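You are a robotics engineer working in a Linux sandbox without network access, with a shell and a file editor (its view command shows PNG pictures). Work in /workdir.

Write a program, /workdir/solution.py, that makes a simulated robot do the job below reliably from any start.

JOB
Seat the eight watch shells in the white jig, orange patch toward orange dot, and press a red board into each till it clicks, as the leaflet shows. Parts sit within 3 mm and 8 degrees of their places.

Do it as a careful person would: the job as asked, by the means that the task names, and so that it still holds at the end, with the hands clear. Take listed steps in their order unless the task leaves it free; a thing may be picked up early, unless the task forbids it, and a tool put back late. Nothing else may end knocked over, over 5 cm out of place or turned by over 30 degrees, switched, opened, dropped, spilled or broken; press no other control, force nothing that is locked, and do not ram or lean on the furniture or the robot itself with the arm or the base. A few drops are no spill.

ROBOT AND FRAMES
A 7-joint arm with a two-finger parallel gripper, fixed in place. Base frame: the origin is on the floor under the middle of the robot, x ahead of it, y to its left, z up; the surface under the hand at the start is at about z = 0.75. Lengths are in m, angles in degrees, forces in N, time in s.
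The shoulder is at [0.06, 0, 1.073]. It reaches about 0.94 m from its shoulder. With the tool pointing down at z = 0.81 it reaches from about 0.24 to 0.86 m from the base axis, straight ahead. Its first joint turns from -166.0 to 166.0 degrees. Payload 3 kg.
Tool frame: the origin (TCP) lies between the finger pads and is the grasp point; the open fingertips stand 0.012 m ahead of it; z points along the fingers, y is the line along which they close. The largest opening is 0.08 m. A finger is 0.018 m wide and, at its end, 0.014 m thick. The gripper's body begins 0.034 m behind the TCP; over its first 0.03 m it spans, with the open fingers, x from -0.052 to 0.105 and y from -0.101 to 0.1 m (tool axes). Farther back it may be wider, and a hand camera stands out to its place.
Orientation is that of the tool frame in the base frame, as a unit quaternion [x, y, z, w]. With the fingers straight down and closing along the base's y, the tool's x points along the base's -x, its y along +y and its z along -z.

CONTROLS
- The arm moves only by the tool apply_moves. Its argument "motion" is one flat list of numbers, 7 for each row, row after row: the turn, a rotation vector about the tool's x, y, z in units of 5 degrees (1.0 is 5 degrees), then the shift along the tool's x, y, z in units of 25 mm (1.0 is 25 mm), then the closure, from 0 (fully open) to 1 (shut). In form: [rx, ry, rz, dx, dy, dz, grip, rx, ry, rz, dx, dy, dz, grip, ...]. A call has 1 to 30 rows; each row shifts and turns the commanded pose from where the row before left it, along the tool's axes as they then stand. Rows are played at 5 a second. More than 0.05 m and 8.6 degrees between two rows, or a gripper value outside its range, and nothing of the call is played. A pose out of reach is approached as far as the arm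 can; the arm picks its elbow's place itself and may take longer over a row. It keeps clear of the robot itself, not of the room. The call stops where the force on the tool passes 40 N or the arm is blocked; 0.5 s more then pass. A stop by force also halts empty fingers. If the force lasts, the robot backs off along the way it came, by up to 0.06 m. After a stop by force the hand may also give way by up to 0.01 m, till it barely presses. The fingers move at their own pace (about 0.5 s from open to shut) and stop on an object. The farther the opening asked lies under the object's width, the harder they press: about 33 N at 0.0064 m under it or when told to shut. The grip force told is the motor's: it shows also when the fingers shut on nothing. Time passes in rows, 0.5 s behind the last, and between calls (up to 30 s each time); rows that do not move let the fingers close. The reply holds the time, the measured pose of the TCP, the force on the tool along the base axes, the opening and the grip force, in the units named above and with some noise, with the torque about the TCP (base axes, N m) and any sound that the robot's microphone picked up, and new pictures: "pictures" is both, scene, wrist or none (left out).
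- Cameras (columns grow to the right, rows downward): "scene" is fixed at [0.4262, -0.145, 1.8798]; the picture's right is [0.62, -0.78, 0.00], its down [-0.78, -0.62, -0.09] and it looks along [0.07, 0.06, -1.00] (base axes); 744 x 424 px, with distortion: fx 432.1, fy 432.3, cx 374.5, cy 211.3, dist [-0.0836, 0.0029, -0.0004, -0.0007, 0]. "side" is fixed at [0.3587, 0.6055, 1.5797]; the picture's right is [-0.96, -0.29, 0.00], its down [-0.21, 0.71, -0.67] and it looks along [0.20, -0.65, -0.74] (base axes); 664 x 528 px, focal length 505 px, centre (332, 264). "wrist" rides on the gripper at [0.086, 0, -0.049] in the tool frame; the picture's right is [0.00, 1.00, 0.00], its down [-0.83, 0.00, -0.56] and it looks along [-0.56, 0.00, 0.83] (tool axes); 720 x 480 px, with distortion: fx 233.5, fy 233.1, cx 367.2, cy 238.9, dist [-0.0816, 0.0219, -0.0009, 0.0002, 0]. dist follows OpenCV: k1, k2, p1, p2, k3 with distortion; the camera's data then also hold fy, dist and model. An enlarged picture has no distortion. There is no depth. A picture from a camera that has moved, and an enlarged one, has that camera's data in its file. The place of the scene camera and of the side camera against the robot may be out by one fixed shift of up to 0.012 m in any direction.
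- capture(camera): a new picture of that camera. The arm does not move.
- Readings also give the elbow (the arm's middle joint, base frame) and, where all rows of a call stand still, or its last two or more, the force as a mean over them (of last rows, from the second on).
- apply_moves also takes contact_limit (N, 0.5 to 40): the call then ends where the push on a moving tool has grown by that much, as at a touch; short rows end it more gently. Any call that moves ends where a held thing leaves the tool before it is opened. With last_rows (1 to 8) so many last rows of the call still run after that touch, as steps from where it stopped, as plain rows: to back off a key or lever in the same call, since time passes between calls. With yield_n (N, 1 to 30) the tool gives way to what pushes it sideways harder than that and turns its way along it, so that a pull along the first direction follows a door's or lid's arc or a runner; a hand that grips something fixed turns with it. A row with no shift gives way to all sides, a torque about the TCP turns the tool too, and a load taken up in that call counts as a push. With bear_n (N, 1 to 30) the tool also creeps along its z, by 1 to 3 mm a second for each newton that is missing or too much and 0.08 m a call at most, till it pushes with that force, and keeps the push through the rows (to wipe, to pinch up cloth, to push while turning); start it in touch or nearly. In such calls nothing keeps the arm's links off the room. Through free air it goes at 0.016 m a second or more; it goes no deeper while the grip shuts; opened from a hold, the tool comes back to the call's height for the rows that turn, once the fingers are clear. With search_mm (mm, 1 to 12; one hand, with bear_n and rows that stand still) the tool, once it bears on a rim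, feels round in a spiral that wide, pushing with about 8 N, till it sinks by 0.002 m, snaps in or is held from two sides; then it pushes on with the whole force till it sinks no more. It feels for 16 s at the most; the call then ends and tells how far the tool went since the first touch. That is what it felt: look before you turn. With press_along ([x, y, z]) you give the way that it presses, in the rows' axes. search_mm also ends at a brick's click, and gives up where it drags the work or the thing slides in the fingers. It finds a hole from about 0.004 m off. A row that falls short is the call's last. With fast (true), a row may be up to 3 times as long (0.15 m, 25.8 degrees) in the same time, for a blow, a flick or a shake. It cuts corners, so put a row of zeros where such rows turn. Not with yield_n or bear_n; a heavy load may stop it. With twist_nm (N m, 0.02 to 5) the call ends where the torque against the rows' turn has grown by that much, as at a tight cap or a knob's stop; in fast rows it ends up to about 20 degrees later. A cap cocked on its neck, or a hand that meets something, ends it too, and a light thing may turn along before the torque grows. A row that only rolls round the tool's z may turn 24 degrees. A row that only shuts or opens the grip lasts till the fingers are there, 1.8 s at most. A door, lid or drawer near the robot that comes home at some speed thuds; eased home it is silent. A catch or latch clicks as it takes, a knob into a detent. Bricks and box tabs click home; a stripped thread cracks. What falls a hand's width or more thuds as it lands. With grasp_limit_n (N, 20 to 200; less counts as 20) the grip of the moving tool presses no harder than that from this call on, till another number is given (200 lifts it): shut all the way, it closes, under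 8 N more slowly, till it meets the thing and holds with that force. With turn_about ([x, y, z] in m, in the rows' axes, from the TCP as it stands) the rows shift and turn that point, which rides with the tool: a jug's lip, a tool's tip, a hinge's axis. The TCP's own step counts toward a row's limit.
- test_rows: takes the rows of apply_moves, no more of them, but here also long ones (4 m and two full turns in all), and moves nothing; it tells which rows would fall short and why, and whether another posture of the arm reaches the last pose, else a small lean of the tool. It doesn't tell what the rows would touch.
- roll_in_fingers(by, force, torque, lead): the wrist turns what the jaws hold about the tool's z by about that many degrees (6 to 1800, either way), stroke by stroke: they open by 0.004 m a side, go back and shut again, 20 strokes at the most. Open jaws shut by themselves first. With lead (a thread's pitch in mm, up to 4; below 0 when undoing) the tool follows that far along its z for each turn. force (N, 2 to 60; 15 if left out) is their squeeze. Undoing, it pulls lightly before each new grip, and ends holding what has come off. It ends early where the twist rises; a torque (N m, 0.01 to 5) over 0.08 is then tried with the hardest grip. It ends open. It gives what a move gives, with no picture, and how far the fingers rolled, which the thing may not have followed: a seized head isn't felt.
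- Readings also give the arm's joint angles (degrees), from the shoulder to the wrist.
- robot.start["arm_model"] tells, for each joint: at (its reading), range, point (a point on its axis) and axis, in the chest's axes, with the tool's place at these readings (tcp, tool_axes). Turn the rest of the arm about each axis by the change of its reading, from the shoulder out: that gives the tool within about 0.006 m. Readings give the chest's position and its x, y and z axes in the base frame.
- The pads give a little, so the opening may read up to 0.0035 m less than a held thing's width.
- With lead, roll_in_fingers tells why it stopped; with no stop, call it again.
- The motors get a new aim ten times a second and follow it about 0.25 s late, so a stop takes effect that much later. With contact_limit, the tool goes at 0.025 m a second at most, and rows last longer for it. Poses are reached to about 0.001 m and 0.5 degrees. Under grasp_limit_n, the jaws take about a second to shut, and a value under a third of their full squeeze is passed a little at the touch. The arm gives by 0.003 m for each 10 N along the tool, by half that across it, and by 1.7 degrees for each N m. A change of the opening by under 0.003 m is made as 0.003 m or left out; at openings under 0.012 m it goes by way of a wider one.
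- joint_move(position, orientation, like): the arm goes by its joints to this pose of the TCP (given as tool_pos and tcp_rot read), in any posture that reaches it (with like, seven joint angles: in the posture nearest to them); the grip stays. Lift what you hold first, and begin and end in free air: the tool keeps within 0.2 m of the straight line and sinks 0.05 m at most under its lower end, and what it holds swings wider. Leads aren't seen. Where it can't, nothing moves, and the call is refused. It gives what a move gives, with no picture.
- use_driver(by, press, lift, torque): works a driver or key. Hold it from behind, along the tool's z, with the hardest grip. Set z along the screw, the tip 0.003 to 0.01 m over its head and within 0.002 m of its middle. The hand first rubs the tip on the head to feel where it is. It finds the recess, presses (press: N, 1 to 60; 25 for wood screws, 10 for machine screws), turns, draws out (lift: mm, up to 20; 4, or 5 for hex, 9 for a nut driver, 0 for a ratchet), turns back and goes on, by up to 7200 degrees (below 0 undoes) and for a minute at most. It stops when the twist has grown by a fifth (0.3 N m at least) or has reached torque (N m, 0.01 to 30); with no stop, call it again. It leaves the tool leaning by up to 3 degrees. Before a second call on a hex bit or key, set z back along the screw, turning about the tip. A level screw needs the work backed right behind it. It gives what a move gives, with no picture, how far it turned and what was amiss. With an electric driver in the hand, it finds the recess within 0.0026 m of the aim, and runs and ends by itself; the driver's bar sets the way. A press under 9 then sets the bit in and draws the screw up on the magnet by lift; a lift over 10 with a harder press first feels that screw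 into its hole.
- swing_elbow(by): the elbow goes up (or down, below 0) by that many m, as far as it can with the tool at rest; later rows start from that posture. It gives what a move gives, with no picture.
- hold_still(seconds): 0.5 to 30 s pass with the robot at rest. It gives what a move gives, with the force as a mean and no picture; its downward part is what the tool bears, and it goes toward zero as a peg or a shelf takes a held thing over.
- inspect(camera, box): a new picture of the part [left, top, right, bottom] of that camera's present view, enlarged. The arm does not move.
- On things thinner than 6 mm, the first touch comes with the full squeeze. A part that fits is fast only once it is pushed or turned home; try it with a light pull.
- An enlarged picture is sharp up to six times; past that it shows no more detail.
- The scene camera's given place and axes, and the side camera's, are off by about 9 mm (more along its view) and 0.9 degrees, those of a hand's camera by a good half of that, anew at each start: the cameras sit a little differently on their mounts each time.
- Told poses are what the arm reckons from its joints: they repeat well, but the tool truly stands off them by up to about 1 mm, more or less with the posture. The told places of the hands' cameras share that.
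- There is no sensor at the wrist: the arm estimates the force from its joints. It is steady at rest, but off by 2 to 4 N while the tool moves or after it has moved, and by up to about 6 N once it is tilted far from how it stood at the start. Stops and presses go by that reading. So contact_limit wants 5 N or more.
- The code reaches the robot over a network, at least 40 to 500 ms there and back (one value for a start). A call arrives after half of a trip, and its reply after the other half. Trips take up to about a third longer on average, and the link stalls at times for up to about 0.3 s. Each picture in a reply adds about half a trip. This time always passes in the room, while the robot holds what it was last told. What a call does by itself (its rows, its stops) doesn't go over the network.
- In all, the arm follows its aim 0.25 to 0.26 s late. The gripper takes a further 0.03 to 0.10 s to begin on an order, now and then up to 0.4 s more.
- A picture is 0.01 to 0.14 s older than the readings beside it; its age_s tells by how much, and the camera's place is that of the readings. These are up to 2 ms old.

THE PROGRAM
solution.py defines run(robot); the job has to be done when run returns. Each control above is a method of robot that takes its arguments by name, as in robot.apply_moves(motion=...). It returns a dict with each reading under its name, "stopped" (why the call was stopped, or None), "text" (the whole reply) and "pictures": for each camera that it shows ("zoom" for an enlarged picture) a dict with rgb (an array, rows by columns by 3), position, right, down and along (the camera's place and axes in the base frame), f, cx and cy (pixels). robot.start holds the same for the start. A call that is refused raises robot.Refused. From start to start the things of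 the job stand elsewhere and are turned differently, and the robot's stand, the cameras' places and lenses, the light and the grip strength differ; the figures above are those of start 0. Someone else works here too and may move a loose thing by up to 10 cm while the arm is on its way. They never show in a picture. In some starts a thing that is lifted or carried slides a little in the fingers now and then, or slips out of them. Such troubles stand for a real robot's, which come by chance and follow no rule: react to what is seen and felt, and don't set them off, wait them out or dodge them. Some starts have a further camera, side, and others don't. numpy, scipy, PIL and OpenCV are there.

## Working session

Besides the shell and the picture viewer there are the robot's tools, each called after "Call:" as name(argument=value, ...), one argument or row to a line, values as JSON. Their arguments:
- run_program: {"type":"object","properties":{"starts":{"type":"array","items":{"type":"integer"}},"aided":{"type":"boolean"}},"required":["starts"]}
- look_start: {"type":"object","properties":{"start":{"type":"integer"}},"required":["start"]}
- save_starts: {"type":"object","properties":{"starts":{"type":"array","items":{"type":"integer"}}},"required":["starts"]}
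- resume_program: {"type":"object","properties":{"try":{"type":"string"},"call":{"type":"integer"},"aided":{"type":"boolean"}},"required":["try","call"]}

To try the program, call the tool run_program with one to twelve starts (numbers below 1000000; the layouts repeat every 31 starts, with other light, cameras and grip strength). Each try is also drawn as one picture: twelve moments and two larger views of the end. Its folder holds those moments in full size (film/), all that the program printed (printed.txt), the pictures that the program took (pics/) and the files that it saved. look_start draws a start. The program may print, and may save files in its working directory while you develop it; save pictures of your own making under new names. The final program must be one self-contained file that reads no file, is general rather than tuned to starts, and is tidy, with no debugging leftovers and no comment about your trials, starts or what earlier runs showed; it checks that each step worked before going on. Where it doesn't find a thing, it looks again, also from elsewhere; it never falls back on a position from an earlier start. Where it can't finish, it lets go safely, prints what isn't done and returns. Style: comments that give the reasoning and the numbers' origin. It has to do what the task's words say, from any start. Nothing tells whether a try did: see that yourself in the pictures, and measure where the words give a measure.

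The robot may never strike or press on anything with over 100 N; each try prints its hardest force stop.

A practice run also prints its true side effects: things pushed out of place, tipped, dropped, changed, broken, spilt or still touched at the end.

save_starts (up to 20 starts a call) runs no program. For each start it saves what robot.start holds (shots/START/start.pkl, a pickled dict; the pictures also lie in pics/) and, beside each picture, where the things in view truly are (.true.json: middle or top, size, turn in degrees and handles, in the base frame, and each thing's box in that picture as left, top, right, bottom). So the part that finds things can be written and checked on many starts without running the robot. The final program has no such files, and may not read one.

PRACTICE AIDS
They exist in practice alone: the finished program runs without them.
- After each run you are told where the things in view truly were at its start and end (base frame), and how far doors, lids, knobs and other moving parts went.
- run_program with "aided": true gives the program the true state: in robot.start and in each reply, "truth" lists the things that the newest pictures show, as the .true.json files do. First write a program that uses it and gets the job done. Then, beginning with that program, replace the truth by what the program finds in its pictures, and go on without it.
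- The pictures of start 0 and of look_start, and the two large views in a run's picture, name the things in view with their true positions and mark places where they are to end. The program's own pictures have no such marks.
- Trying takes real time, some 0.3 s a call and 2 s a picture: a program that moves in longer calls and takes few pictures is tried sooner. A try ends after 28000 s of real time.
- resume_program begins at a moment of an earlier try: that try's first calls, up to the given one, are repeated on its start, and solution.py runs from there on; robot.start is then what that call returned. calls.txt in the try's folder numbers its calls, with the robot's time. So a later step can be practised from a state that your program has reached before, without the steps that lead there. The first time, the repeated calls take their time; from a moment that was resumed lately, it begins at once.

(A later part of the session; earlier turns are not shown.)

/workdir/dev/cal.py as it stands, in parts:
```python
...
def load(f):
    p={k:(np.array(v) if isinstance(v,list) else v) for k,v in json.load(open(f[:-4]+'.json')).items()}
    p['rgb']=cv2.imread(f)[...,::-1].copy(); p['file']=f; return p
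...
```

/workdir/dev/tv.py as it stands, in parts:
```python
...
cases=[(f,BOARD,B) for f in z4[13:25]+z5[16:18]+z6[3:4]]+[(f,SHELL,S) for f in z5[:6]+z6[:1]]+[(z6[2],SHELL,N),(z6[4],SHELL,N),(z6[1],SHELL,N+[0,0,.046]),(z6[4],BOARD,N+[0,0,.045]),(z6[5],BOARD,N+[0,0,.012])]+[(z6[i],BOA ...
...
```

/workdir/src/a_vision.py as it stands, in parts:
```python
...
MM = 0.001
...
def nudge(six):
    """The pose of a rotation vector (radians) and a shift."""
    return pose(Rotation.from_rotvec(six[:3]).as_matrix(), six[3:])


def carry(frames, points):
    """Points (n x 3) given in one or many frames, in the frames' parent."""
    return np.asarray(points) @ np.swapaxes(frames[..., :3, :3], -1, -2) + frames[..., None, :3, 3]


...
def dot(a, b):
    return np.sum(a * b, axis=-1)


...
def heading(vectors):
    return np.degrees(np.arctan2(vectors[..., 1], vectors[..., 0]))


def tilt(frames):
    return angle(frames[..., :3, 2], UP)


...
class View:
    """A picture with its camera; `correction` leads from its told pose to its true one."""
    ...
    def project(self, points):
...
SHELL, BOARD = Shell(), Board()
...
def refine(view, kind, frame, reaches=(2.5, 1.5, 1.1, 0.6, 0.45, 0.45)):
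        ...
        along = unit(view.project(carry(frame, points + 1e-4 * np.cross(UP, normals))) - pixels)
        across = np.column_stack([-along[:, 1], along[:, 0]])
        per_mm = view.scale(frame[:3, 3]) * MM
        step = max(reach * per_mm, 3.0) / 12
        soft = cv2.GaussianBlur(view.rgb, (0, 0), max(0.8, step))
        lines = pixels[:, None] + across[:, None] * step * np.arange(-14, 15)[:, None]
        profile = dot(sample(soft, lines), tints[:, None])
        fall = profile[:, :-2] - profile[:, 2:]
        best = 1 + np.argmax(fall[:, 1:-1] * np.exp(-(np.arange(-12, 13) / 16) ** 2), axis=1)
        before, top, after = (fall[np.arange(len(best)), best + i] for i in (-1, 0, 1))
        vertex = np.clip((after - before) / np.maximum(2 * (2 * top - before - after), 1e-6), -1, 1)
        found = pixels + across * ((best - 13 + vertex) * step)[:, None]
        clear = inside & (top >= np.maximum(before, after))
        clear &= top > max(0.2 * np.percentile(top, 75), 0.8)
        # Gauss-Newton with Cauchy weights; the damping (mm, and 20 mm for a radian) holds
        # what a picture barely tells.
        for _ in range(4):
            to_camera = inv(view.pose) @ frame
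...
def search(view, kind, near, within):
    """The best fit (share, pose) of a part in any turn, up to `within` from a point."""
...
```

```bash
cd /workdir && cat dev/base.py && cat dev/cal.py && cat dev/tv.py && cat dev/fitm.py && cat dev/mont.py && cat solution.py | tail -150
```

```text
import numpy as np, cv2, pickle
from scipy.spatial.transform import Rotation as Rot

def down_rot(yaw):
    # tool z down; tool x points along -(cos yaw, sin yaw)
    return Rot.from_euler('z', yaw, degrees=True).as_matrix() @ np.diag([-1.0, 1.0, -1.0])

class Arm:
    def __init__(s, robot):
        s.r = robot; s.last = robot.start; s.grip = 0.0
    @property
    def p(s): return np.array(s.last['tool_pos'], float)
    @property
    def R(s): return Rot.from_quat(s.last['tcp_rot']).as_matrix()
    def rows(s, p, R, step=0.045, turn=8.0, grip=None, p0=None, R0=None):
        if grip is not None: s.grip = grip
        p0 = s.p if p0 is None else p0; R0 = s.R if R0 is None else R0
        rv = Rot.from_matrix(R0.T @ R).as_rotvec()
        n = int(max(1, np.ceil(np.linalg.norm(p - p0) / step), np.ceil(np.degrees(np.linalg.norm(rv)) / turn)))
        out = []
        for i in range(n):
            Ri = R0 @ Rot.from_rotvec(rv * i / n).as_matrix()
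            out.append([*(np.degrees(rv) / n / 5), *(Ri.T @ (p - p0) / n / 0.025), s.grip])
        return out
    def play(s, rows, **k):
        for i in range(0, len(rows), 30):
            s.last = s.r.apply_moves(motion=[float(v) for r in rows[i:i+30] for v in r], **k)
            if s.last['stopped']: print('STOP', s.last['stopped']); break
        return s.last
    def go(s, p, R, step=0.045, grip=None, **k):
        p = np.array(p, float)
        r = s.play(s.rows(p, R, step, grip=grip), **k)
        print('go', p.round(4), 'err', ((s.p - p) * 1000).round(1), np.degrees(Rot.from_matrix(R.T @ s.R).as_rotvec()).round(2), 't', r['time_s'], r['joint angles'])
        return r

def project(pic, P):
    P = np.atleast_2d(P) - pic['position']
    x = P @ pic['right'] / (P @ pic['along']); y = P @ pic['down'] / (P @ pic['along'])
    if 'dist' in pic and pic['dist'] is not None:
        k1, k2, p1, p2, k3 = pic['dist']; r2 = x*x + y*y; g = 1 + k1*r2 + k2*r2**2 + k3*r2**3
        x, y = x*g + 2*p1*x*y + p2*(r2+2*x*x), y*g + p1*(r2+2*y*y) + 2*p2*x*y
    return np.stack([pic['f']*x + pic['cx'], pic.get('fy', pic['f'])*y + pic['cy']], -1)

def zoom(robot, cam, pic, P, half):
    pts = np.array(P) + half*np.array([[1,1,0],[1,-1,0],[-1,1,0],[-1,-1,0]])
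    uv = project(pic, pts); h, w = pic['rgb'].shape[:2]
    box = [max(0,uv[:,0].min()), max(0,uv[:,1].min()), min(w,uv[:,0].max()), min(h,uv[:,1].max())]
    r = robot.inspect(camera=cam, box=[int(b) for b in box])
    z = r['pictures']['zoom']

    return r

LOG = []
def keep(tag, a, r):
    for c, p in r['pictures'].items():
        q = dict(p); q['rgb'] = cv2.imencode('.png', p['rgb'])[1]
        LOG.append(dict(tag=tag, cam=c, pic=q, p=a.p, R=a.R, w=a.last['gripper_width'], truth=r.get('truth')))
def dump():
    pickle.dump(LOG, open('log.pkl', 'wb'))
def settle(a, n=2, **k):
    return a.play([[0]*6+[a.grip]]*n, **k)
def look(a, tag, P, yaw, tilt, back, up, half, full=True):
    # camera 'back' behind and 'up' over P
    R = down_rot(yaw) @ Rot.from_euler('y', tilt, degrees=True).as_matrix()
    d = np.array([np.cos(np.radians(yaw)), np.sin(np.radians(yaw)), 0])
    c = np.array(P) - back*d + [0, 0, up]
    p = c - R @ np.array([0.086, 0, -0.049])
    assert p[2] > 0.79, p
    a.go(p, R)
    r = settle(a, pictures='wrist'); print('  settled', ((a.p-p)*1000).round(1)); keep(tag+'_full', a, r)
    if half: keep(tag, a, zoom(a.r, 'wrist', r['pictures']['wrist'], P, half))
    return r
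import sys,glob,json,cv2,numpy as np
sys.path.insert(0,'/workdir/dev')
from base import project
from scipy.spatial.transform import Rotation as Rot
from scipy.optimize import least_squares
np.set_printoptions(suppress=True,linewidth=200)
def load(f):
    p={k:(np.array(v) if isinstance(v,list) else v) for k,v in json.load(open(f[:-4]+'.json')).items()}
    p['rgb']=cv2.imread(f)[...,::-1].copy(); p['file']=f; return p
def axes(p): return np.stack([p['right'],p['down'],p['along']],1)
def fix(p,d):
    R=axes(p); U,_,V=np.linalg.svd(R); R=U@V; q=dict(p); q['position']=p['position']+R@d[3:6]; R=R@Rot.from_rotvec(d[:3]).as_matrix()
    q['right'],q['down'],q['along']=R.T; return q
def rays(p,uv):
    K=np.array([[p['f'],0,p['cx']],[0,p.get('fy',p['f']),p['cy']],[0,0,1]])
    n=cv2.undistortPointsIter(np.array(uv,float).reshape(-1,1,2),K,np.array(p.get('dist',np.zeros(5)),float),None,None,(3,50,1e-9)).reshape(-1,2)
    return np.c_[n,np.ones(len(n))]@axes(p).T
def onplane(p,uv,z):
    r=rays(p,uv); return p['position']+r*((z-p['position'][2])/r[:,2:3])
def dots(p):
    hsv=cv2.cvtColor(cv2.GaussianBlur(p['rgb'],(0,0),0.7),cv2.COLOR_RGB2HSV)
    m=((hsv[...,0]>4)&(hsv[...,0]<20)&(hsv[...,1]>100)).astype(np.uint8)
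    n,l,st,c=cv2.connectedComponentsWithStats(m); out=[]
    for i in range(1,n):
        if st[i,4]<15: continue
        v,u=np.nonzero(l==i); P=onplane(p,np.c_[u,v],0.762); e=np.sqrt(np.linalg.eigvalsh(np.cov(P[:,:2].T)))*4
        if 0.0055<e[0] and e[1]<0.0085 and e[0]/e[1]>0.9: out.append((project(p,P.mean(0))[0],P.mean(0),e))
    return out
def calib(files,verbose=True):
    obs=[];pts=[]
    for f in files:
        p=load(f)
        for uv,P,e in dots(p):
            k=[i for i,q in enumerate(pts) if np.linalg.norm(q-P)<0.025]
            if not k: pts.append(P);k=[len(pts)-1]
            obs.append((p,uv,k[0]))
    def res(x):
        X=x[6:].reshape(-1,3)
        return np.concatenate([(project(fix(p,x),X[k])[0]-uv)/p['f']*np.linalg.norm(X[k]-p['position'])*1000 for p,uv,k in obs])
    r=least_squares(res,np.r_[np.zeros(6),np.ravel(pts)],loss='soft_l1',f_scale=0.2,x_scale=1e-3)
    if verbose:
        print('rot',np.degrees(r.x[:3]),'tr',r.x[3:6]*1000); print(r.x[6:].reshape(-1,3).round(5)); e=r.fun.reshape(-1,2)
        for f in files:
            ee=np.array([e[i] for i,o in enumerate(obs) if o[0]['file']==f])
            if len(ee): print(f[-14:],len(ee),ee.mean(0).round(2),ee.std(0).round(2))
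    return r.x
if __name__=='__main__':
    z=sorted(glob.glob('runs/004_start1/pics/*zoom.png'))[:13]
    x=calib(z); np.save('/tmp/cal1.npy',x)
    w=sorted(glob.glob('runs/004_start1/pics/*wrist.png'))[1:14]
    x=calib(w)
def tri(*a):
    A=np.zeros((3,3));b=np.zeros(3);L=[]
    for p,uv in a:
        r=rays(p,[uv])[0];r/=np.linalg.norm(r);M=np.eye(3)-np.outer(r,r);A+=M;b+=M@p['position'];L.append((M,p['position']))
    X=np.linalg.solve(A,b); return X,max(np.linalg.norm(M@(X-c)) for M,c in L)
def ortho(p,O,R,xr,yr,res,grid=5):
    # mm ranges; x right, y up
    xs=np.arange(xr[0],xr[1],res);ys=np.arange(yr[1],yr[0],-res)
    X,Y=np.meshgrid(xs,ys);P=O+(X.reshape(-1,1)*R[:,0]+Y.reshape(-1,1)*R[:,1])/1000
    uv=project(p,P).reshape(*X.shape,2).astype(np.float32)
    im=cv2.remap(p['rgb'][...,::-1],uv[...,0],uv[...,1],cv2.INTER_CUBIC).copy()
    if grid:
        o=im.copy()
        for x in range(int(np.ceil(xr[0]/grid))*grid,int(xr[1]),grid):
            u=int(round((x-xr[0])/res));cv2.line(o,(u,0),(u,9999),(0,255,0),1);cv2.putText(im,str(x),(u+2,12),0,.4,(0,255,255),1);cv2.putText(o,str(x),(u+2,12),0,.4,(0,255,255),1)
        for y in range(int(np.ceil(yr[0]/grid))*grid,int(yr[1]),grid):
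            v=int(round((yr[1]-y)/res));cv2.line(o,(0,v),(9999,v),(0,255,0),1);cv2.putText(im,str(y),(2,v-2),0,.4,(0,255,255),1);cv2.putText(o,str(y),(2,v-2),0,.4,(0,255,255),1)
        im=cv2.addWeighted(im,.7,o,.3,0)
    return im
def rz(a): return Rot.from_euler('z',a,degrees=True).as_matrix()
import sys,glob,time; sys.path[:0]=['/workdir/dev','/workdir/src']
from cal import load; from mont import mont
from a_vision import *
np.set_printoptions(suppress=True,linewidth=200)
C=nudge(np.load('/tmp/cal1.npy')[:6])
z4=sorted(glob.glob('runs/004_start1/pics/*zoom.png'));z5=sorted(glob.glob('runs/005_start1/pics/*zoom.png'));z6=sorted(glob.glob('runs/006_start1/pics/*zoom.png'))
B=np.array([0.4631,-0.217,0.75]);S=np.array([0.5121,0.4149,0.754]);N=np.array([0.6451,0.158,0.766])
cases=[(f,BOARD,B) for f in z4[13:25]+z5[16:18]+z6[3:4]]+[(f,SHELL,S) for f in z5[:6]+z6[:1]]+[(z6[2],SHELL,N),(z6[4],SHELL,N),(z6[1],SHELL,N+[0,0,.046]),(z6[4],BOARD,N+[0,0,.045]),(z6[5],BOARD,N+[0,0,.012])]+[(z6[i],BOARD,N) for i in (6,7,9)]
cases+=[(z5[12+i],BOARD,np.array(p)) for i,p in enumerate([[0.506,-0.103,0.756],[0.529,-0.344,0.756],[0.636,-0.15,0.756],[0.743,-0.387,0.756]])]
if __name__=='__main__':
  for f,k,p in cases:
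    v=View(load(f),C);t=time.time()
    s,T=search(v,k,p+[0.003,0.003,0.004],0.03)
    print(f[5:8],f[-12:-9],k.name,round(s,2),*(() if T is None else (((T[:3,3]-p)*1000).round(2),round(heading(T[:3,0]),1),round(tilt(T),1))),'t',round(time.time()-t,2))
from tv import *
import a_vision as A, inspect
src=inspect.getsource(A.refine).replace("    return share, frame","    return share, frame, dict(points=points,found=found,across=across,clear=clear,miss=miss,per_mm=per_mm,eye=eye,normals=normals)").replace("def refine","def refine2")
exec(src,A.__dict__)
def overlay(v,k,T,half=0.026):
    s,T,d=A.refine2(v,k,T,(0.6,0.45)); c=v.project(T[:3,3]+[0,0,.004]); h=half*v.scale(T[:3,3]); z=300/h
    M=np.array([[z,0,300-z*c[0]],[0,z,250-z*c[1]]]); im=cv2.warpAffine(v.rgb[...,::-1].astype(np.uint8),M,(600,500),flags=cv2.INTER_CUBIC)
    for u,f,cl,m in zip(v.project(carry(T,d['points'])),d['found'],d['clear'],d['miss']):
        ok=cl and abs(m)<max(.12*d['per_mm'],.8); u=tuple(np.round(M@[*u,1]).astype(int)); f=tuple(np.round(M@[*f,1]).astype(int))
        cv2.circle(im,u,2,(0,255,0) if ok else (0,255,255) if cl else (255,0,255),-1)
        if cl: cv2.line(im,u,f,(255,255,0),1)
    cv2.putText(im,'%.2f'%s,(5,20),0,.7,(255,255,255),2)
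    return im
if __name__=='__main__':
    ims=[]
    for i in (14,15,21,22,24,30):
        f,k,p=cases[i];v=View(load(f),C);s,T=search(v,k,p+[0,0,.004],0.03);ims.append(overlay(v,k,T))
    mont(ims,3)
import sys,cv2,numpy as np
def mont(ims,cols,w=None,out='/tmp/m.png'):
    ims=[cv2.imread(i) if isinstance(i,str) else i for i in ims]
    if w: ims=[cv2.resize(i,(w,int(i.shape[0]*w/i.shape[1])),interpolation=cv2.INTER_AREA if w<i.shape[1] else cv2.INTER_CUBIC) for i in ims]
    H=max(i.shape[0] for i in ims);W=max(i.shape[1] for i in ims)
    rows=(len(ims)+cols-1)//cols
    M=np.zeros((H*rows,W*cols,3),np.uint8)
    for k,i in enumerate(ims):
        if i.ndim==2: i=cv2.cvtColor(i,cv2.COLOR_GRAY2BGR)
        M[k//cols*H:k//cols*H+i.shape[0],k%cols*W:k%cols*W+i.shape[1]]=i
    cv2.imwrite(out,M)
if __name__=='__main__':
    mont(sys.argv[3:],int(sys.argv[1]),int(sys.argv[2]) or None)
import numpy as np, cv2, pickle
from scipy.spatial.transform import Rotation as Rot

def down_rot(yaw):
    # tool z down; tool x points along -(cos yaw, sin yaw)
    return Rot.from_euler('z', yaw, degrees=True).as_matrix() @ np.diag([-1.0, 1.0, -1.0])

class Arm:
    def __init__(s, robot):
        s.r = robot; s.last = robot.start; s.grip = 0.0
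    @property
    def p(s): return np.array(s.last['tool_pos'], float)
    @property
    def R(s): return Rot.from_quat(s.last['tcp_rot']).as_matrix()
    def rows(s, p, R, step=0.045, turn=8.0, grip=None, p0=None, R0=None):
        if grip is not None: s.grip = grip
        p0 = s.p if p0 is None else p0; R0 = s.R if R0 is None else R0
        rv = Rot.from_matrix(R0.T @ R).as_rotvec()
        n = int(max(1, np.ceil(np.linalg.norm(p - p0) / step), np.ceil(np.degrees(np.linalg.norm(rv)) / turn)))
        out = []
        for i in range(n):
            Ri = R0 @ Rot.from_rotvec(rv * i / n).as_matrix()
            out.append([*(np.degrees(rv) / n / 5), *(Ri.T @ (p - p0) / n / 0.025), s.grip])
        return out
    def play(s, rows, **k):
        for i in range(0, len(rows), 30):
            s.last = s.r.apply_moves(motion=[float(v) for r in rows[i:i+30] for v in r], **k)
            if s.last['stopped']: print('STOP', s.last['stopped']); break
        return s.last
    def go(s, p, R, step=0.045, grip=None, **k):
        p = np.array(p, float)
        r = s.play(s.rows(p, R, step, grip=grip), **k)
        print('go', p.round(4), 'err', ((s.p - p) * 1000).round(1), np.degrees(Rot.from_matrix(R.T @ s.R).as_rotvec()).round(2), 't', r['time_s'], r['joint angles'])
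        return r

def project(pic, P):
    P = np.atleast_2d(P) - pic['position']
    x = P @ pic['right'] / (P @ pic['along']); y = P @ pic['down'] / (P @ pic['along'])
    if 'dist' in pic and pic['dist'] is not None:
        k1, k2, p1, p2, k3 = pic['dist']; r2 = x*x + y*y; g = 1 + k1*r2 + k2*r2**2 + k3*r2**3
        x, y = x*g + 2*p1*x*y + p2*(r2+2*x*x), y*g + p1*(r2+2*y*y) + 2*p2*x*y
    return np.stack([pic['f']*x + pic['cx'], pic.get('fy', pic['f'])*y + pic['cy']], -1)

def zoom(robot, cam, pic, P, half):
    pts = np.array(P) + half*np.array([[1,1,0],[1,-1,0],[-1,1,0],[-1,-1,0]])
    uv = project(pic, pts); h, w = pic['rgb'].shape[:2]
    box = [max(0,uv[:,0].min()), max(0,uv[:,1].min()), min(w,uv[:,0].max()), min(h,uv[:,1].max())]
    r = robot.inspect(camera=cam, box=[int(b) for b in box])
    z = r['pictures']['zoom']

    return r

LOG = []
def keep(tag, a, r):
    for c, p in r['pictures'].items():
        q = dict(p); q['rgb'] = cv2.imencode('.png', p['rgb'])[1]
        LOG.append(dict(tag=tag, cam=c, pic=q, p=a.p, R=a.R, w=a.last['gripper_width'], truth=r.get('truth')))
def dump():
    pickle.dump(LOG, open('log.pkl', 'wb'))
def settle(a, n=2, **k):
    return a.play([[0]*6+[a.grip]]*n, **k)
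def look(a, tag, P, yaw, tilt, back, up, half, full=True):
    # camera 'back' behind and 'up' over P
    R = down_rot(yaw) @ Rot.from_euler('y', tilt, degrees=True).as_matrix()
    d = np.array([np.cos(np.radians(yaw)), np.sin(np.radians(yaw)), 0])
    c = np.array(P) - back*d + [0, 0, up]
    p = c - R @ np.array([0.086, 0, -0.049])
    assert p[2] > 0.79, p
    a.go(p, R)
    r = settle(a, pictures='wrist'); print('  settled', ((a.p-p)*1000).round(1)); keep(tag+'_full', a, r)
    if half: keep(tag, a, zoom(a.r, 'wrist', r['pictures']['wrist'], P, half))
    return r
def rz(a): return Rot.from_euler('z',a,degrees=True).as_matrix()
def show(r): print('   ', {k: v for k, v in r.items() if k not in ('text','pictures','truth','chest position','chest axes','elbow','joint angles','tcp_rot',"joints allow a turn about the tool's z of")})
def run(robot):
  try:
    a = Arm(robot)
    def pic(tag, P, half=0.035):
        r = settle(a,1,pictures='wrist'); keep(tag+'_full', a, r); keep(tag, a, zoom(robot, 'wrist', r['pictures']['wrist'], P, half))
    def fine(P, R):
        for i in range(3): a.go(P, R)
    S = np.array([0.5121,0.4149,0.754]); R = down_rot(-113.3)
    a.go(S+[0,0,0.07], R, grip=0.42); pic('shell', S)
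    fine(S+[0,0,0.025], R)
    r = a.go(S+[0,0,0.005], R, step=0.001, contact_limit=6); show(r)
    a.go(S+[0,0,0.0135], R)
    a.grip = 1; show(settle(a,1,grasp_limit_n=20)); h = a.p-S; print('held', h)
    a.go(S+[0,0,0.07], R)
    N = np.array([0.6451,0.158,0.766]); R = down_rot(-90); h = rz(23.3)@h
    a.go(N+[0,0,0.06], R); pic('heldshell', N+[0,0,0.025], 0.05)
    fine(N+h+[0,0,0.006], R)
    for i in range(4):
        r = a.play([[0,0,0,0,0,0.04,1]]*2, contact_limit=6); show(r)
        if r['stopped']: break
    a.grip = 0.48; show(settle(a,1))
    a.go(N+[0,0,0.06], R); pic('seated', N)
    B = np.array([0.472,-0.222,0.75]) + rz(15) @ [-0.0073,0.0071,0]; g = np.array([0.027,0,0.021])
    R = down_rot(15)
    a.go(B+rz(15)@g+[0,0,0.06], R, grip=0.6); pic('board', B)
    fine(B+rz(15)@g+[0,0,0.015], R)
    a.go(B+rz(15)@g, R); h = rz(-15)@(a.p-B); h[1]=0; print(h)
    a.grip = 1; show(settle(a,1))
    a.go(a.p+[0,0,0.06], R)
    R = down_rot(-90); h = rz(-90)@h
    a.go(N+h+[0,0,0.045], R); pic('heldboard', N+[0,0,0.028], 0.045)
    fine(N+h+[0,0,0.012], R); pic('heldboard', N+[0,0,0.01], 0.028)
    for i in range(6):
        r = a.play([[0,0,0,0,0,0.04,1]]*2, contact_limit=5); show(r)
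        if r['stopped']: break
    pic('in', N+[0,0,0.005], 0.028)
    a.grip = 0.68; show(settle(a,1))
    a.go(a.p+[0,0,0.03], R); pic('in', N+[0,0,0.005], 0.028)
    R = down_rot(0)
    a.go(N+[0,0,0.055], R, grip=1)
    fine(N+[0,0,0.024], R)
    for i in range(16):
        r = a.play([[0,0,0,0,0,0.04,1]]); show(r)
        if r['stopped'] or abs(r['ft_force'][2])>30: break
    pic('press', N+[0,0,0.005], 0.028)
    a.go(N+[0,0,0.055], R); pic('done', N+[0,0,0.005], 0.028)
    for y in (0.55,0.25,-0.1):
        a.go([0.6,y,1.05], down_rot(-80), grip=0); keep('survey', a, settle(a,1,pictures='wrist'))
  finally:
    dump()
```

View /workdir/start0/pics/000_scene.png

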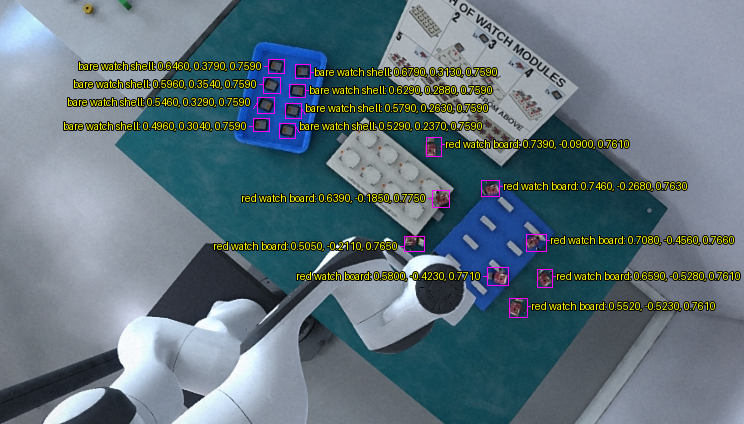

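View /workdir/start0/pics/000_wrist.png

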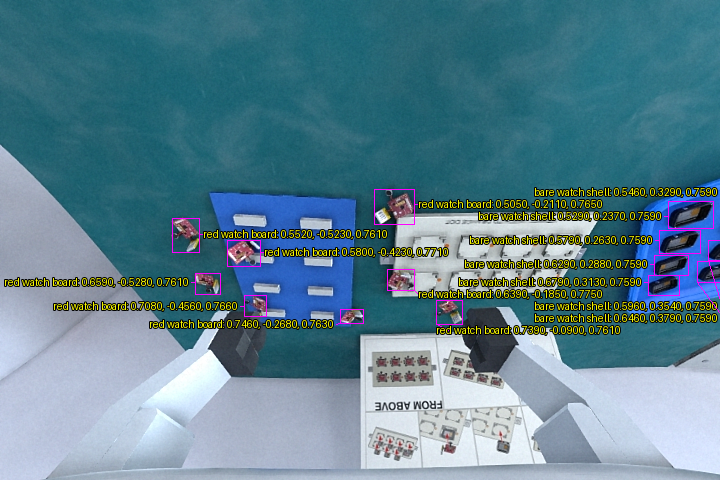

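```bash
cd /workdir && ls shots/0 shots/0/pics shots/1/pics && python3 dev/mont.py 4 496 $(for i in $(seq 0 15); do ls shots/$i/pics/*scene.png; done) && cp /tmp/m.png /tmp/scenes.png; cat shots/0/pics/*scene*.true.json | head -50
```

```text
shots/0:
pics
start.pkl

shots/0/pics:
000_scene.json
000_scene.png
000_scene.true.json
000_side.json
000_side.png
000_side.true.json
000_wrist.json
000_wrist.png
000_wrist.true.json

shots/1/pics:
000_scene.json
000_scene.png
000_scene.true.json
000_side.json
000_side.png
000_side.true.json
000_wrist.json
000_wrist.png
000_wrist.true.json
{"time_s": 0.0, "things": [{"name": "bare watch shell", "centre": [0.496, 0.304, 0.759], "size": [0.039, 0.033, 0.009], "yaw": -56.0, "tilt": 0, "foot_top_z": [0.754, 0.763], "box": [253, 118, 269, 131]}, {"name": "bare watch shell", "centre": [0.529, 0.237, 0.759], "size": [0.039, 0.033, 0.009], "yaw": -63.0, "tilt": 0, "foot_top_z": [0.754, 0.763], "box": [279, 123, 295, 138]}, {"name": "bare watch shell", "centre": [0.546, 0.329, 0.759], "size": [0.039, 0.033, 0.009], "yaw": 106.0, "tilt": 0, "foot_top_z": [0.754, 0.763], "box": [257, 97, 274, 113]}, {"name": "bare watch shell", "centre": [0.579, 0.263, 0.759], "size": [0.039, 0.033, 0.009], "yaw": -66.0, "tilt": 0, "foot_top_z": [0.754, 0.763], "box": [285, 103, 301, 118]}, {"name": "bare watch shell", "centre": [0.596, 0.354, 0.759], "size": [0.039, 0.033, 0.009], "yaw": -74.0, "tilt": 0, "foot_top_z": [0.754, 0.763], "box": [263, 77, 280, 93]}, {"name": "bare watch shell", "centre": [0.629, 0.288, 0.759], "size": [0.039, 0.033, 0.009], "yaw": 120.0, "tilt": 0, "foot_top_z": [0.754, 0.763], "box": [289, 84, 305, 97]}, {"name": "bare watch shell", "centre": [0.646, 0.379, 0.759], "size": [0.039, 0.033, 0.009], "yaw": -65.0, "tilt": 0, "foot_top_z":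 [0.754, 0.763], "box": [268, 59, 284, 73]}, {"name": "bare watch shell", "centre": [0.679, 0.313, 0.759], "size": [0.039, 0.033, 0.009], "yaw": -54.0, "tilt": 0, "foot_top_z": [0.754, 0.763], "box": [295, 64, 310, 78]}, {"name": "red watch board", "centre": [0.505, -0.211, 0.765], "size": [0.047, 0.041, 0.021], "yaw": -50.0, "tilt": 35, "foot_top_z": [0.739, 0.791], "box": [404, 236, 424, 251]}, {"name": "red watch board", "centre": [0.659, -0.528, 0.761], "size": [0.047, 0.041, 0.021], "yaw": 76.0, "tilt": 0, "foot_top_z": [0.75, 0.771], "box": [537, 269, 552, 287]}, {"name": "red watch board", "centre": [0.708, -0.456, 0.766], "size": [0.047, 0.041, 0.021], "yaw": -17.0, "tilt": 15, "foot_top_z": [0.75, 0.783], "box": [526, 234, 546, 251]}, {"name": "red watch board", "centre": [0.58, -0.423, 0.771], "size": [0.047, 0.041, 0.021], "yaw": 114.0, "tilt": 29, "foot_top_z": [0.749, 0.793], "box": [487, 267, 508, 285]}, {"name": "red watch board", "centre": [0.639, -0.185, 0.775], "size": [0.047, 0.041, 0.021], "yaw": 157.0, "tilt": 5, "foot_top_z": [0.761, 0.788], "box": [432, 190, 449, 207]}, {"name": "red watch board", "centre": [0.552, -0.523, 0.761], "size": [0.047, 0.041, 0.021], "yaw": 18.0, "tilt": 0, "foot_top_z": [0.75, 0.771], "box": [509, 298, 527, 317]}, {"name": "red watch board", "centre": [0.739, -0.09, 0.761], "size": [0.047, 0.041, 0.021], "yaw": 39.0, "tilt": 0, "foot_top_z": [0.75, 0.771], "box": [426, 137, 441, 156]}, {"name": "red watch board", "centre": [0.746, -0.268, 0.763], "size": [0.047, 0.041, 0.021], "yaw": 145.0, "tilt": 15, "foot_top_z": [0.744, 0.781], "box": [481, 180, 499, 196]}]}
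```

View /tmp/scenes.png

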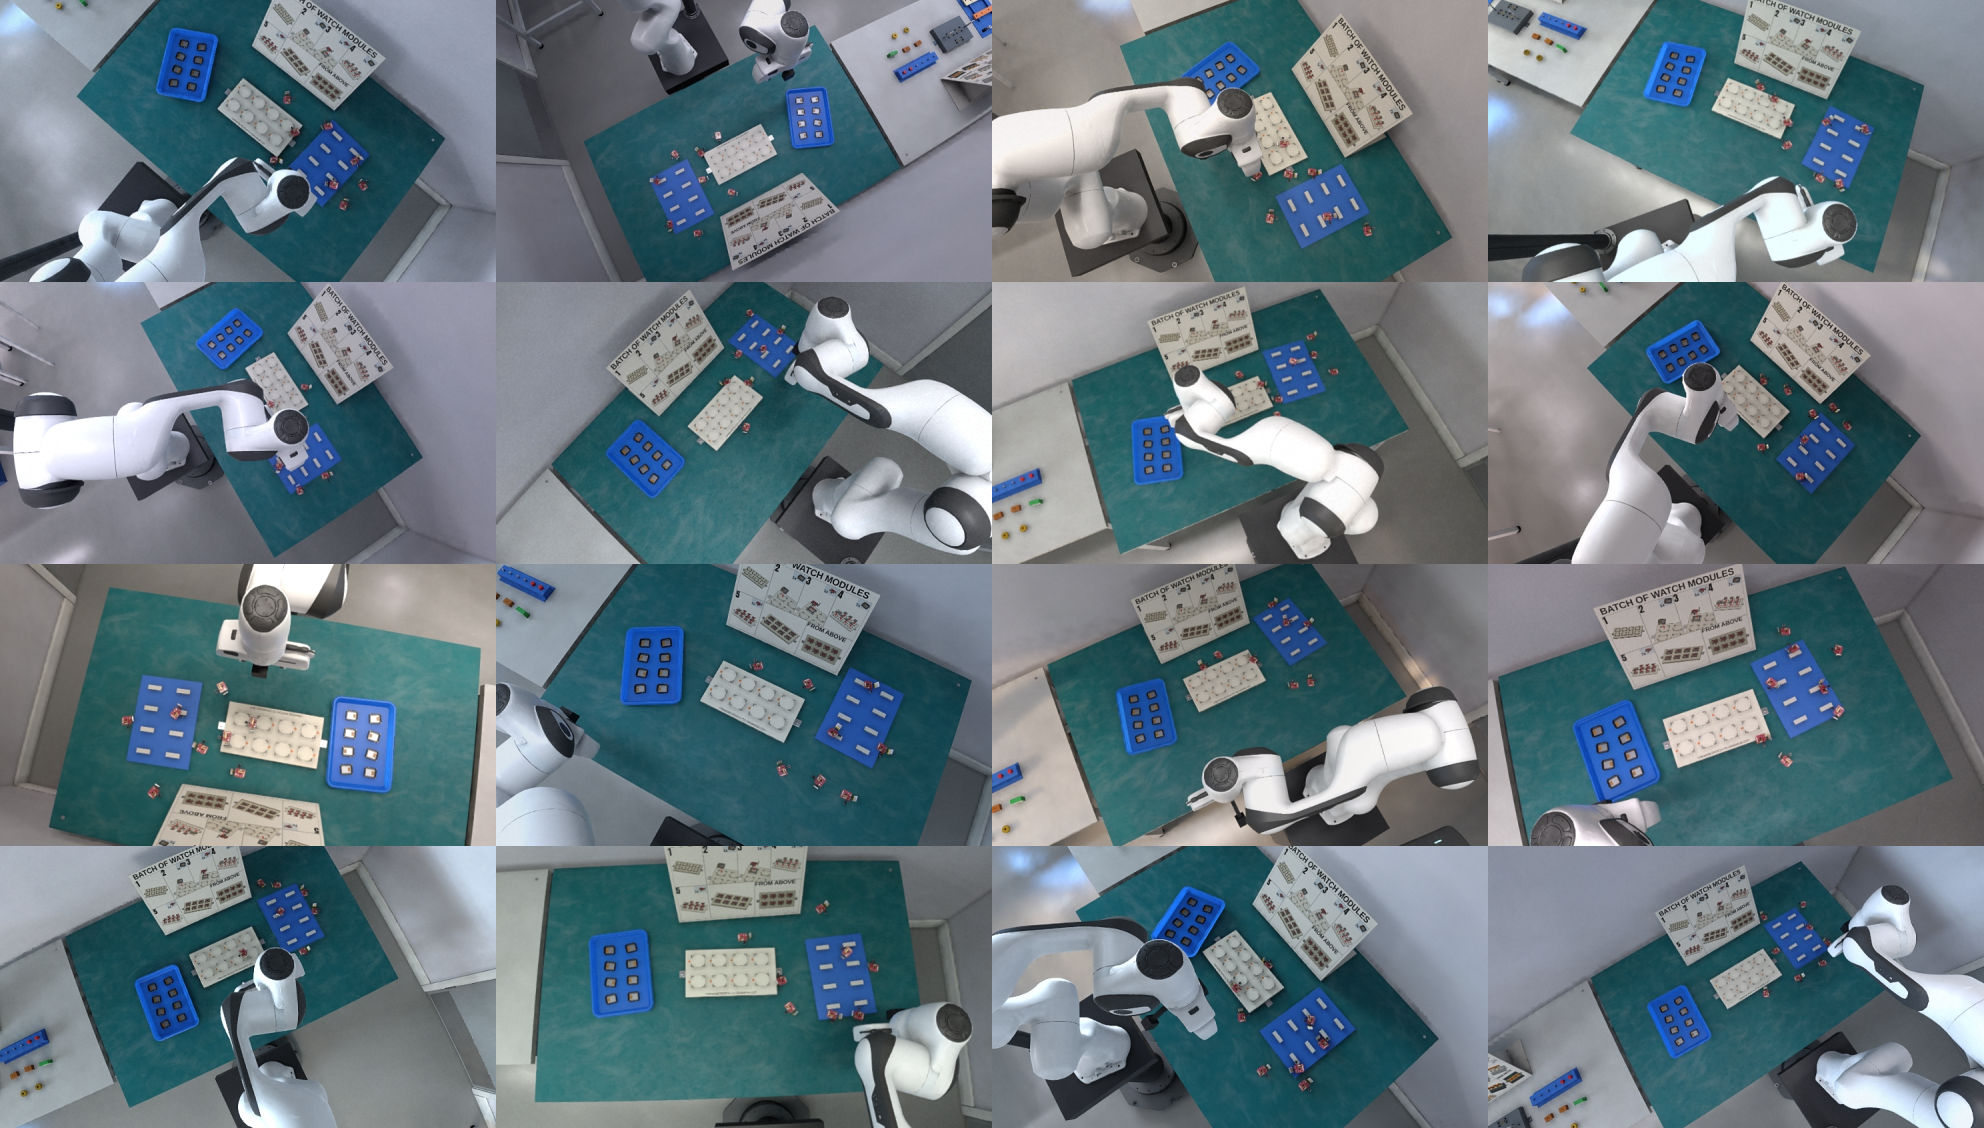

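```bash
cd /workdir && ls /tmp/cal1.npy && python3 - <<'E'
import re
s=open('src/a_vision.py').read()
s=s.replace("""        best = 1 + np.argmax(fall[:, 1:-1] * np.exp(-(np.arange(-12, 13) / 16) ** 2), axis=1)
""","""        crests = fall[:, 1:-1] * (fall[:, 1:-1] >= np.maximum(fall[:, :-2], fall[:, 2:]))
        best = 1 + np.argmax(crests * np.exp(-(np.arange(-12, 13) / 16) ** 2), axis=1)
""")
open('src/a_vision.py','w').write(s)
E
python3 dev/tv.py; python3 dev/fitm.py
```

```text
/tmp/cal1.npy
004 052 board 0.71 [ 0.19 -0.15  0.92] 15.0 1.7 t 0.34
004 056 board 0.73 [0.15 0.05 1.11] 15.0 1.6 t 0.34
004 059 board 0.73 [-0.2  -0.56  0.45] 15.0 0.4 t 0.34
004 063 board 0.77 [ 0.33  0.57 -0.39] 14.9 0.2 t 0.16
004 066 board 0.78 [ 0.33 -0.   -0.14] 15.1 0.2 t 0.17
004 070 board 0.7 [ 0.98  0.09 -0.16] 15.0 0.1 t 0.3
004 074 board 0.81 [0.19 0.04 0.02] 15.1 0.3 t 0.17
004 077 board 0.71 [-0.1   0.47  0.24] 15.0 0.4 t 0.36
004 081 board 0.7 [-0.14 -0.45 -0.59] 14.9 0.3 t 0.38
004 084 board 0.73 [-0.27 -0.91 -0.77] 15.0 0.1 t 0.34
004 088 board 0.76 [-0.24 -0.07  0.66] 15.0 1.3 t 0.17
004 091 board 0.71 [-0.03 -0.23  0.89] 14.9 2.4 t 0.34
005 058 board 0.86 [-0.22 -0.08  0.4 ] 15.0 0.2 t 0.16
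005 061 board 0.82 [-0.07  0.55  0.62] 14.5 0.5 t 0.16
006 033 board 0.8 [-0.21 -0.38  1.27] 15.0 0.7 t 0.16
005 003 shell 0.71 [ 0.2  -0.17 -1.44] -113.3 2.2 t 0.31
005 007 shell 0.83 [-0.03  0.17 -0.93] -113.4 0.7 t 0.13
005 011 shell 0.89 [ 0.18 -0.21 -0.1 ] -113.5 0.2 t 0.12
005 014 shell 0.89 [ 0.27  0.64 -0.76] -113.4 0.5 t 0.12
005 018 shell 0.92 [-0.06 -0.06  0.25] -113.4 0.1 t 0.12
005 022 shell 0.87 [-0.02 -0.12 -0.05] -113.3 0.2 t 0.13
006 004 shell 0.86 [-0.01 -0.5  -0.68] -113.3 0.5 t 0.12
006 029 shell 0.79 [-0.03 -1.   -0.74] -90.4 0.5 t 0.12
006 044 shell 0.58 [-0.12  0.81 -0.79] -90.3 6.3 t 0.76
006 016 shell 0.66 [-1.08 -1.34 -0.96] -90.4 0.7 t 0.22
006 044 board 0.81 [-0.57  0.4   1.66] -90.8 1.3 t 0.16
006 049 board 0.84 [-0.13  0.7   0.43] -90.3 0.3 t 0.17
006 059 board 0.81 [0.87 2.28 7.45] -90.8 7.2 t 0.16
006 064 board 0.85 [0.71 2.22 8.13] -90.7 5.5 t 0.17
006 093 board 0.71 [0.51 0.09 4.31] -88.8 0.4 t 0.37
005 041 board 0.8 [12.62 -3.53  3.35] -162.5 21.9 t 0.16
005 045 board 0.51 [19.34  0.24  2.61] -130.3 28.1 t 0.35
005 048 board 0.81 [-9.37 -7.45 -3.45] 78.2 7.3 t 0.17
005 052 board 0.8 [-6.11 11.62 -1.53] -14.4 13.7 t 0.23
```

View /tmp/m.png

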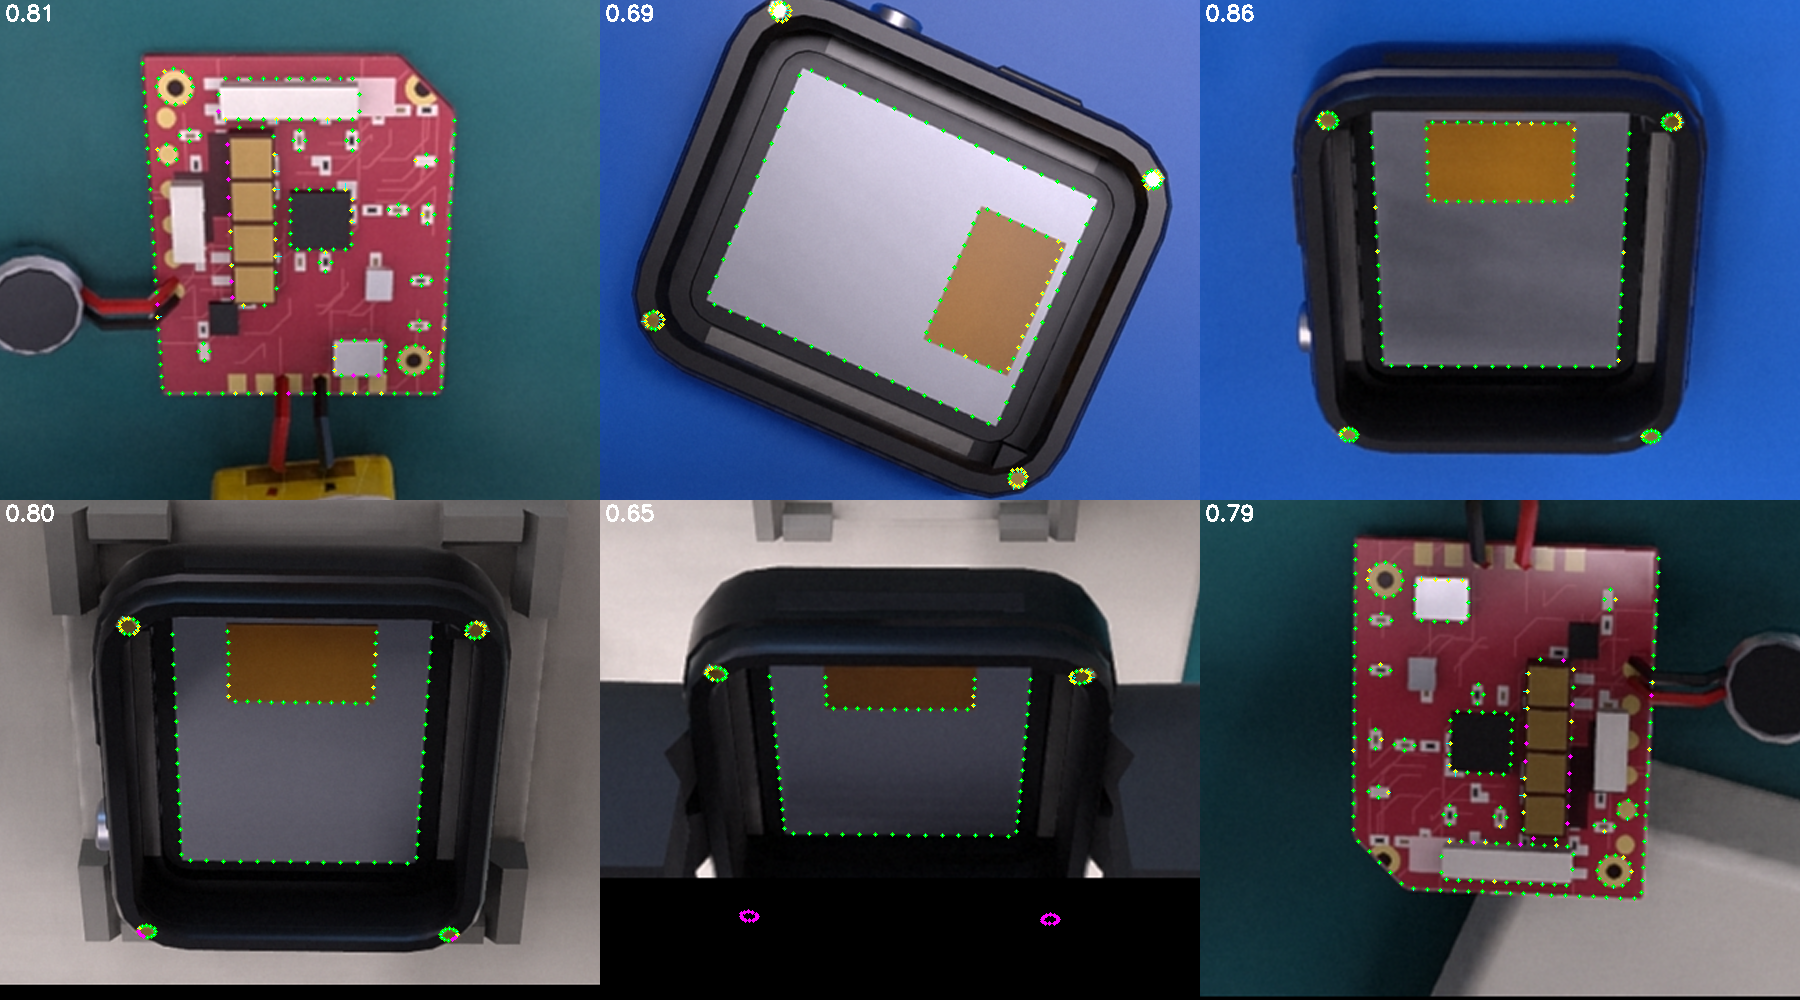

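```bash
cd /workdir && cat > dev/joint.py <<'E'
from fitm import *
import scipy.sparse as sp
# features: name, type, params
FB=[('out','poly',[-15.75,15.75,-12.75,12.75,1.0]),('chip','box',[-1.7,1.75,5.2,5.2,1.9]),('sock','box',[-12.5,-0.9,2.8,11.4,2.8]),('gold','box',[-1.95,-4.1,15.6,3.8,2.7]),('can','box',[11.1,5.25,3.6,4.5,2.7])]
def groups(kind):
    # split the edge table into features by jumps in place
    e=kind.edges; g=np.zeros(len(e),int); ang=np.unwrap(np.arctan2(e[:,5],e[:,4]))
    k=0;start=0
    for i in range(1,len(e)):
        if ang[i]-ang[start]>2*np.pi-1e-3 or np.any(e[i,[2,3,6,7,8,9]]!=e[i-1,[2,3,6,7,8,9]]) or norm(e[i,:2]-e[i-1,:2])>2.3:
            k+=1;start=i
        g[i]=k
    return g
def run(kind,sets):
    g=groups(kind);n=g.max()+1;e=kind.edges
    cen=np.array([(e[g==k,:2].max(0)+e[g==k,:2].min(0))/2 for k in range(n)]);size=np.array([np.ptp(e[g==k,:2],axis=0) for k in range(n)])
    obs=[];T0=[]
    for si,S_ in enumerate(sets):
        Ts=[]
        for f,k,p in S_:
            v=View(load(f),C);s,T=search(v,k,p+[0,0,.004],0.03)
            if s<0.6: continue
            s,T,d=A.refine2(v,k,T,(0.6,0.45)); Ts.append(T)
            idx=np.array([np.argmin(norm(e[:,:2]*MM-q[:2],axis=1)+norm(e[:,4:6]-m[:2],axis=1)) for q,m in zip(d['points'],d['normals'])])
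            ok=d['clear']&(abs(d['miss'])<0.4*d['per_mm'])
            istop=np.isclose(d['points'][:,2],e[idx,2]*MM)
            obs.append((si,v,T,idx[ok],d['points'][ok],d['found'][ok],d['across'][ok],d['per_mm'],istop[ok]))
        T0.append(Ts[0])
    m=len(obs)
    def res(x):
        F=x[:5*n].reshape(n,5);P=x[5*n:5*n+6*m].reshape(m,6);Q=x[5*n+6*m:].reshape(-1,6);out=[]
        for j,(si,v,T,idx,pts,found,ac,pm,istop) in enumerate(obs):
            k=g[idx];q=pts.copy();q[:,:2]+=(F[k,:2]+F[k,2:4]*(e[idx,:2]-cen[k])/size[k])*MM;q[:,2]+=F[k,4]*MM*istop
            Tj=T@nudge(P[j]*[.01,.01,.01,MM,MM,MM]); r=dot(found-v.project(carry(Tj,q)),ac)/pm/0.06
            out.append(np.sign(r)*np.sqrt(np.log1p(r*r)))
            D=inv(T0[si]@nudge(Q[si]*[.01,.01,.01,MM,MM,MM]))@Tj
            out.append(np.r_[np.degrees(Rotation.from_matrix(D[:3,:3]).as_rotvec())/0.1,D[:3,3]/MM/0.1])
        out.append(F.ravel()/0.5); out.append(F[0,[0,1]]*100)
        D=T0[0]@nudge(Q[0]*[.01,.01,.01,MM,MM,MM]); out.append([F[0,4]*100])
        return np.concatenate(out)
    r=least_squares(res,np.zeros(5*n+6*m+6*len(sets)),max_nfev=25)
    F=r.x[:5*n].reshape(n,5)
    for k in range(n): print(k,(cen[k]+F[k,:2]).round(2),(size[k]+F[k,2:4]).round(2),round(e[g==k,2][0]+F[k,4],2),'   d',F[k].round(2))
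    Q=r.x[5*n+6*m:].reshape(-1,6);D=T0[0]@nudge(Q[0]*[.01,.01,.01,MM,MM,MM]);print(D[:3,3].round(5),heading(D[:3,0]),tilt(D))
run(BOARD,[cases[:15]]+[[cases[i]] for i in (25,26,27,29,30,32,33)])
run(SHELL,[cases[15:22]]+[[cases[i]] for i in (22,24)])
E
time python3 dev/joint.py; python3 -c "
import numpy as np; x=np.load('/tmp/cal1.npy'); print(x[6:].reshape(-1,3))"
```

```text
0 [0. 0.] [31.66 25.66] 0.95    d [ 0.    0.    0.16  0.16 -0.05]
1 [-1.7   1.73] [5.11 5.19] 1.97    d [-0.   -0.02 -0.09 -0.01  0.07]
2 [-12.46  -0.87] [ 2.73 11.35] 2.67    d [ 0.04  0.03 -0.07 -0.05 -0.13]
3 [-1.91 -4.05] [15.62  3.79] 2.55    d [ 0.04  0.05  0.02 -0.01 -0.15]
4 [11.16  5.16] [3.6  4.48] 2.68    d [ 0.06 -0.09 -0.   -0.02 -0.02]
5 [-13.19 -10.23] [2.89 2.91] 1.1    d [ 0.01  0.02 -0.11 -0.09  0.1 ]
6 [12.23 10.19] [2.97 2.89] 1.11    d [-0.02 -0.06 -0.03 -0.11  0.11]
7 [ -7.44 -11.13] [1.71 1.34] 1.1    d [-0.04  0.02 -0.03 -0.16  0.1 ]
8 [-6.87 10.54] [0.98 1.72] 1.1    d [-0.02 -0.01 -0.02 -0.03  0.1 ]
9 [ 4.24 10.56] [0.88 1.69] 1.12    d [-0.06  0.01 -0.12 -0.06  0.12]
10 [ 8.68 10.57] [0.95 1.71] 1.11    d [-0.07  0.02 -0.05 -0.04  0.11]
11 [-2.42  8.38] [1.04 1.68] 1.11    d [-0.02  0.03  0.04 -0.07  0.11]
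12 [-9.11 -9.21] [0.97 1.68] 1.09    d [-0.06 -0.01 -0.03 -0.07  0.09]
13 [-2.03 10.89] [1.77 1.04] 1.11    d [-0.03 -0.01  0.02  0.04  0.11]
14 [-8.7   4.33] [1.68 0.96] 1.11    d [-0.05 -0.02 -0.07 -0.04  0.11]
15 [-8.71 -0.09] [1.7  0.94] 1.11    d [-0.06  0.01 -0.05 -0.06  0.11]
16 [2.45 2.12] [1.75 0.9 ] 1.13    d [-0.05 -0.03 -0.   -0.1   0.13]
17 [11.33 -8.81] [1.72 0.93] 1.12    d [-0.07 -0.01 -0.03 -0.07  0.12]
[ 0.46311 -0.21697  0.75011] 15.019014242273483 0.09661451771529521
0 [0. 0.] [26.74 20.73] 3.2    d [ 0.    0.   -0.26 -0.27  0.  ]
1 [-8.58 -0.  ] [ 7.79 12.08] 3.43    d [-0.03 -0.    0.09  0.08 -0.07]
2 [-16.25 -13.24] [1.46 1.52] 9.17    d [-0.05 -0.04  0.02  0.08 -0.13]
3 [-16.24  13.23] [1.49 1.5 ] 9.15    d [-0.04  0.03  0.05  0.06 -0.15]
4 [ 16.21 -13.24] [1.46 1.48] 9.13    d [ 0.01 -0.04  0.02  0.04 -0.17]
5 [16.22 13.22] [1.43 1.51] 9.13    d [ 0.02  0.02 -0.01  0.07 -0.17]
[0.5122  0.41483 0.75403] -113.35387455326116 0.05776505349767984
[[ 0.57521811 -0.02313477  0.76209394]
 [ 0.57525906  0.04684665  0.76214736]
 [ 0.57532196  0.1167288   0.76224006]
 [ 0.64514615 -0.02317171  0.76215715]
 [ 0.64518567  0.04680511  0.76221602]
 [ 0.64523296  0.11665818  0.76231446]
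 [ 0.64518758  0.18645153  0.76267001]]
real	0m31.399s
user	0m37.564s
sys	0m0.739s
```

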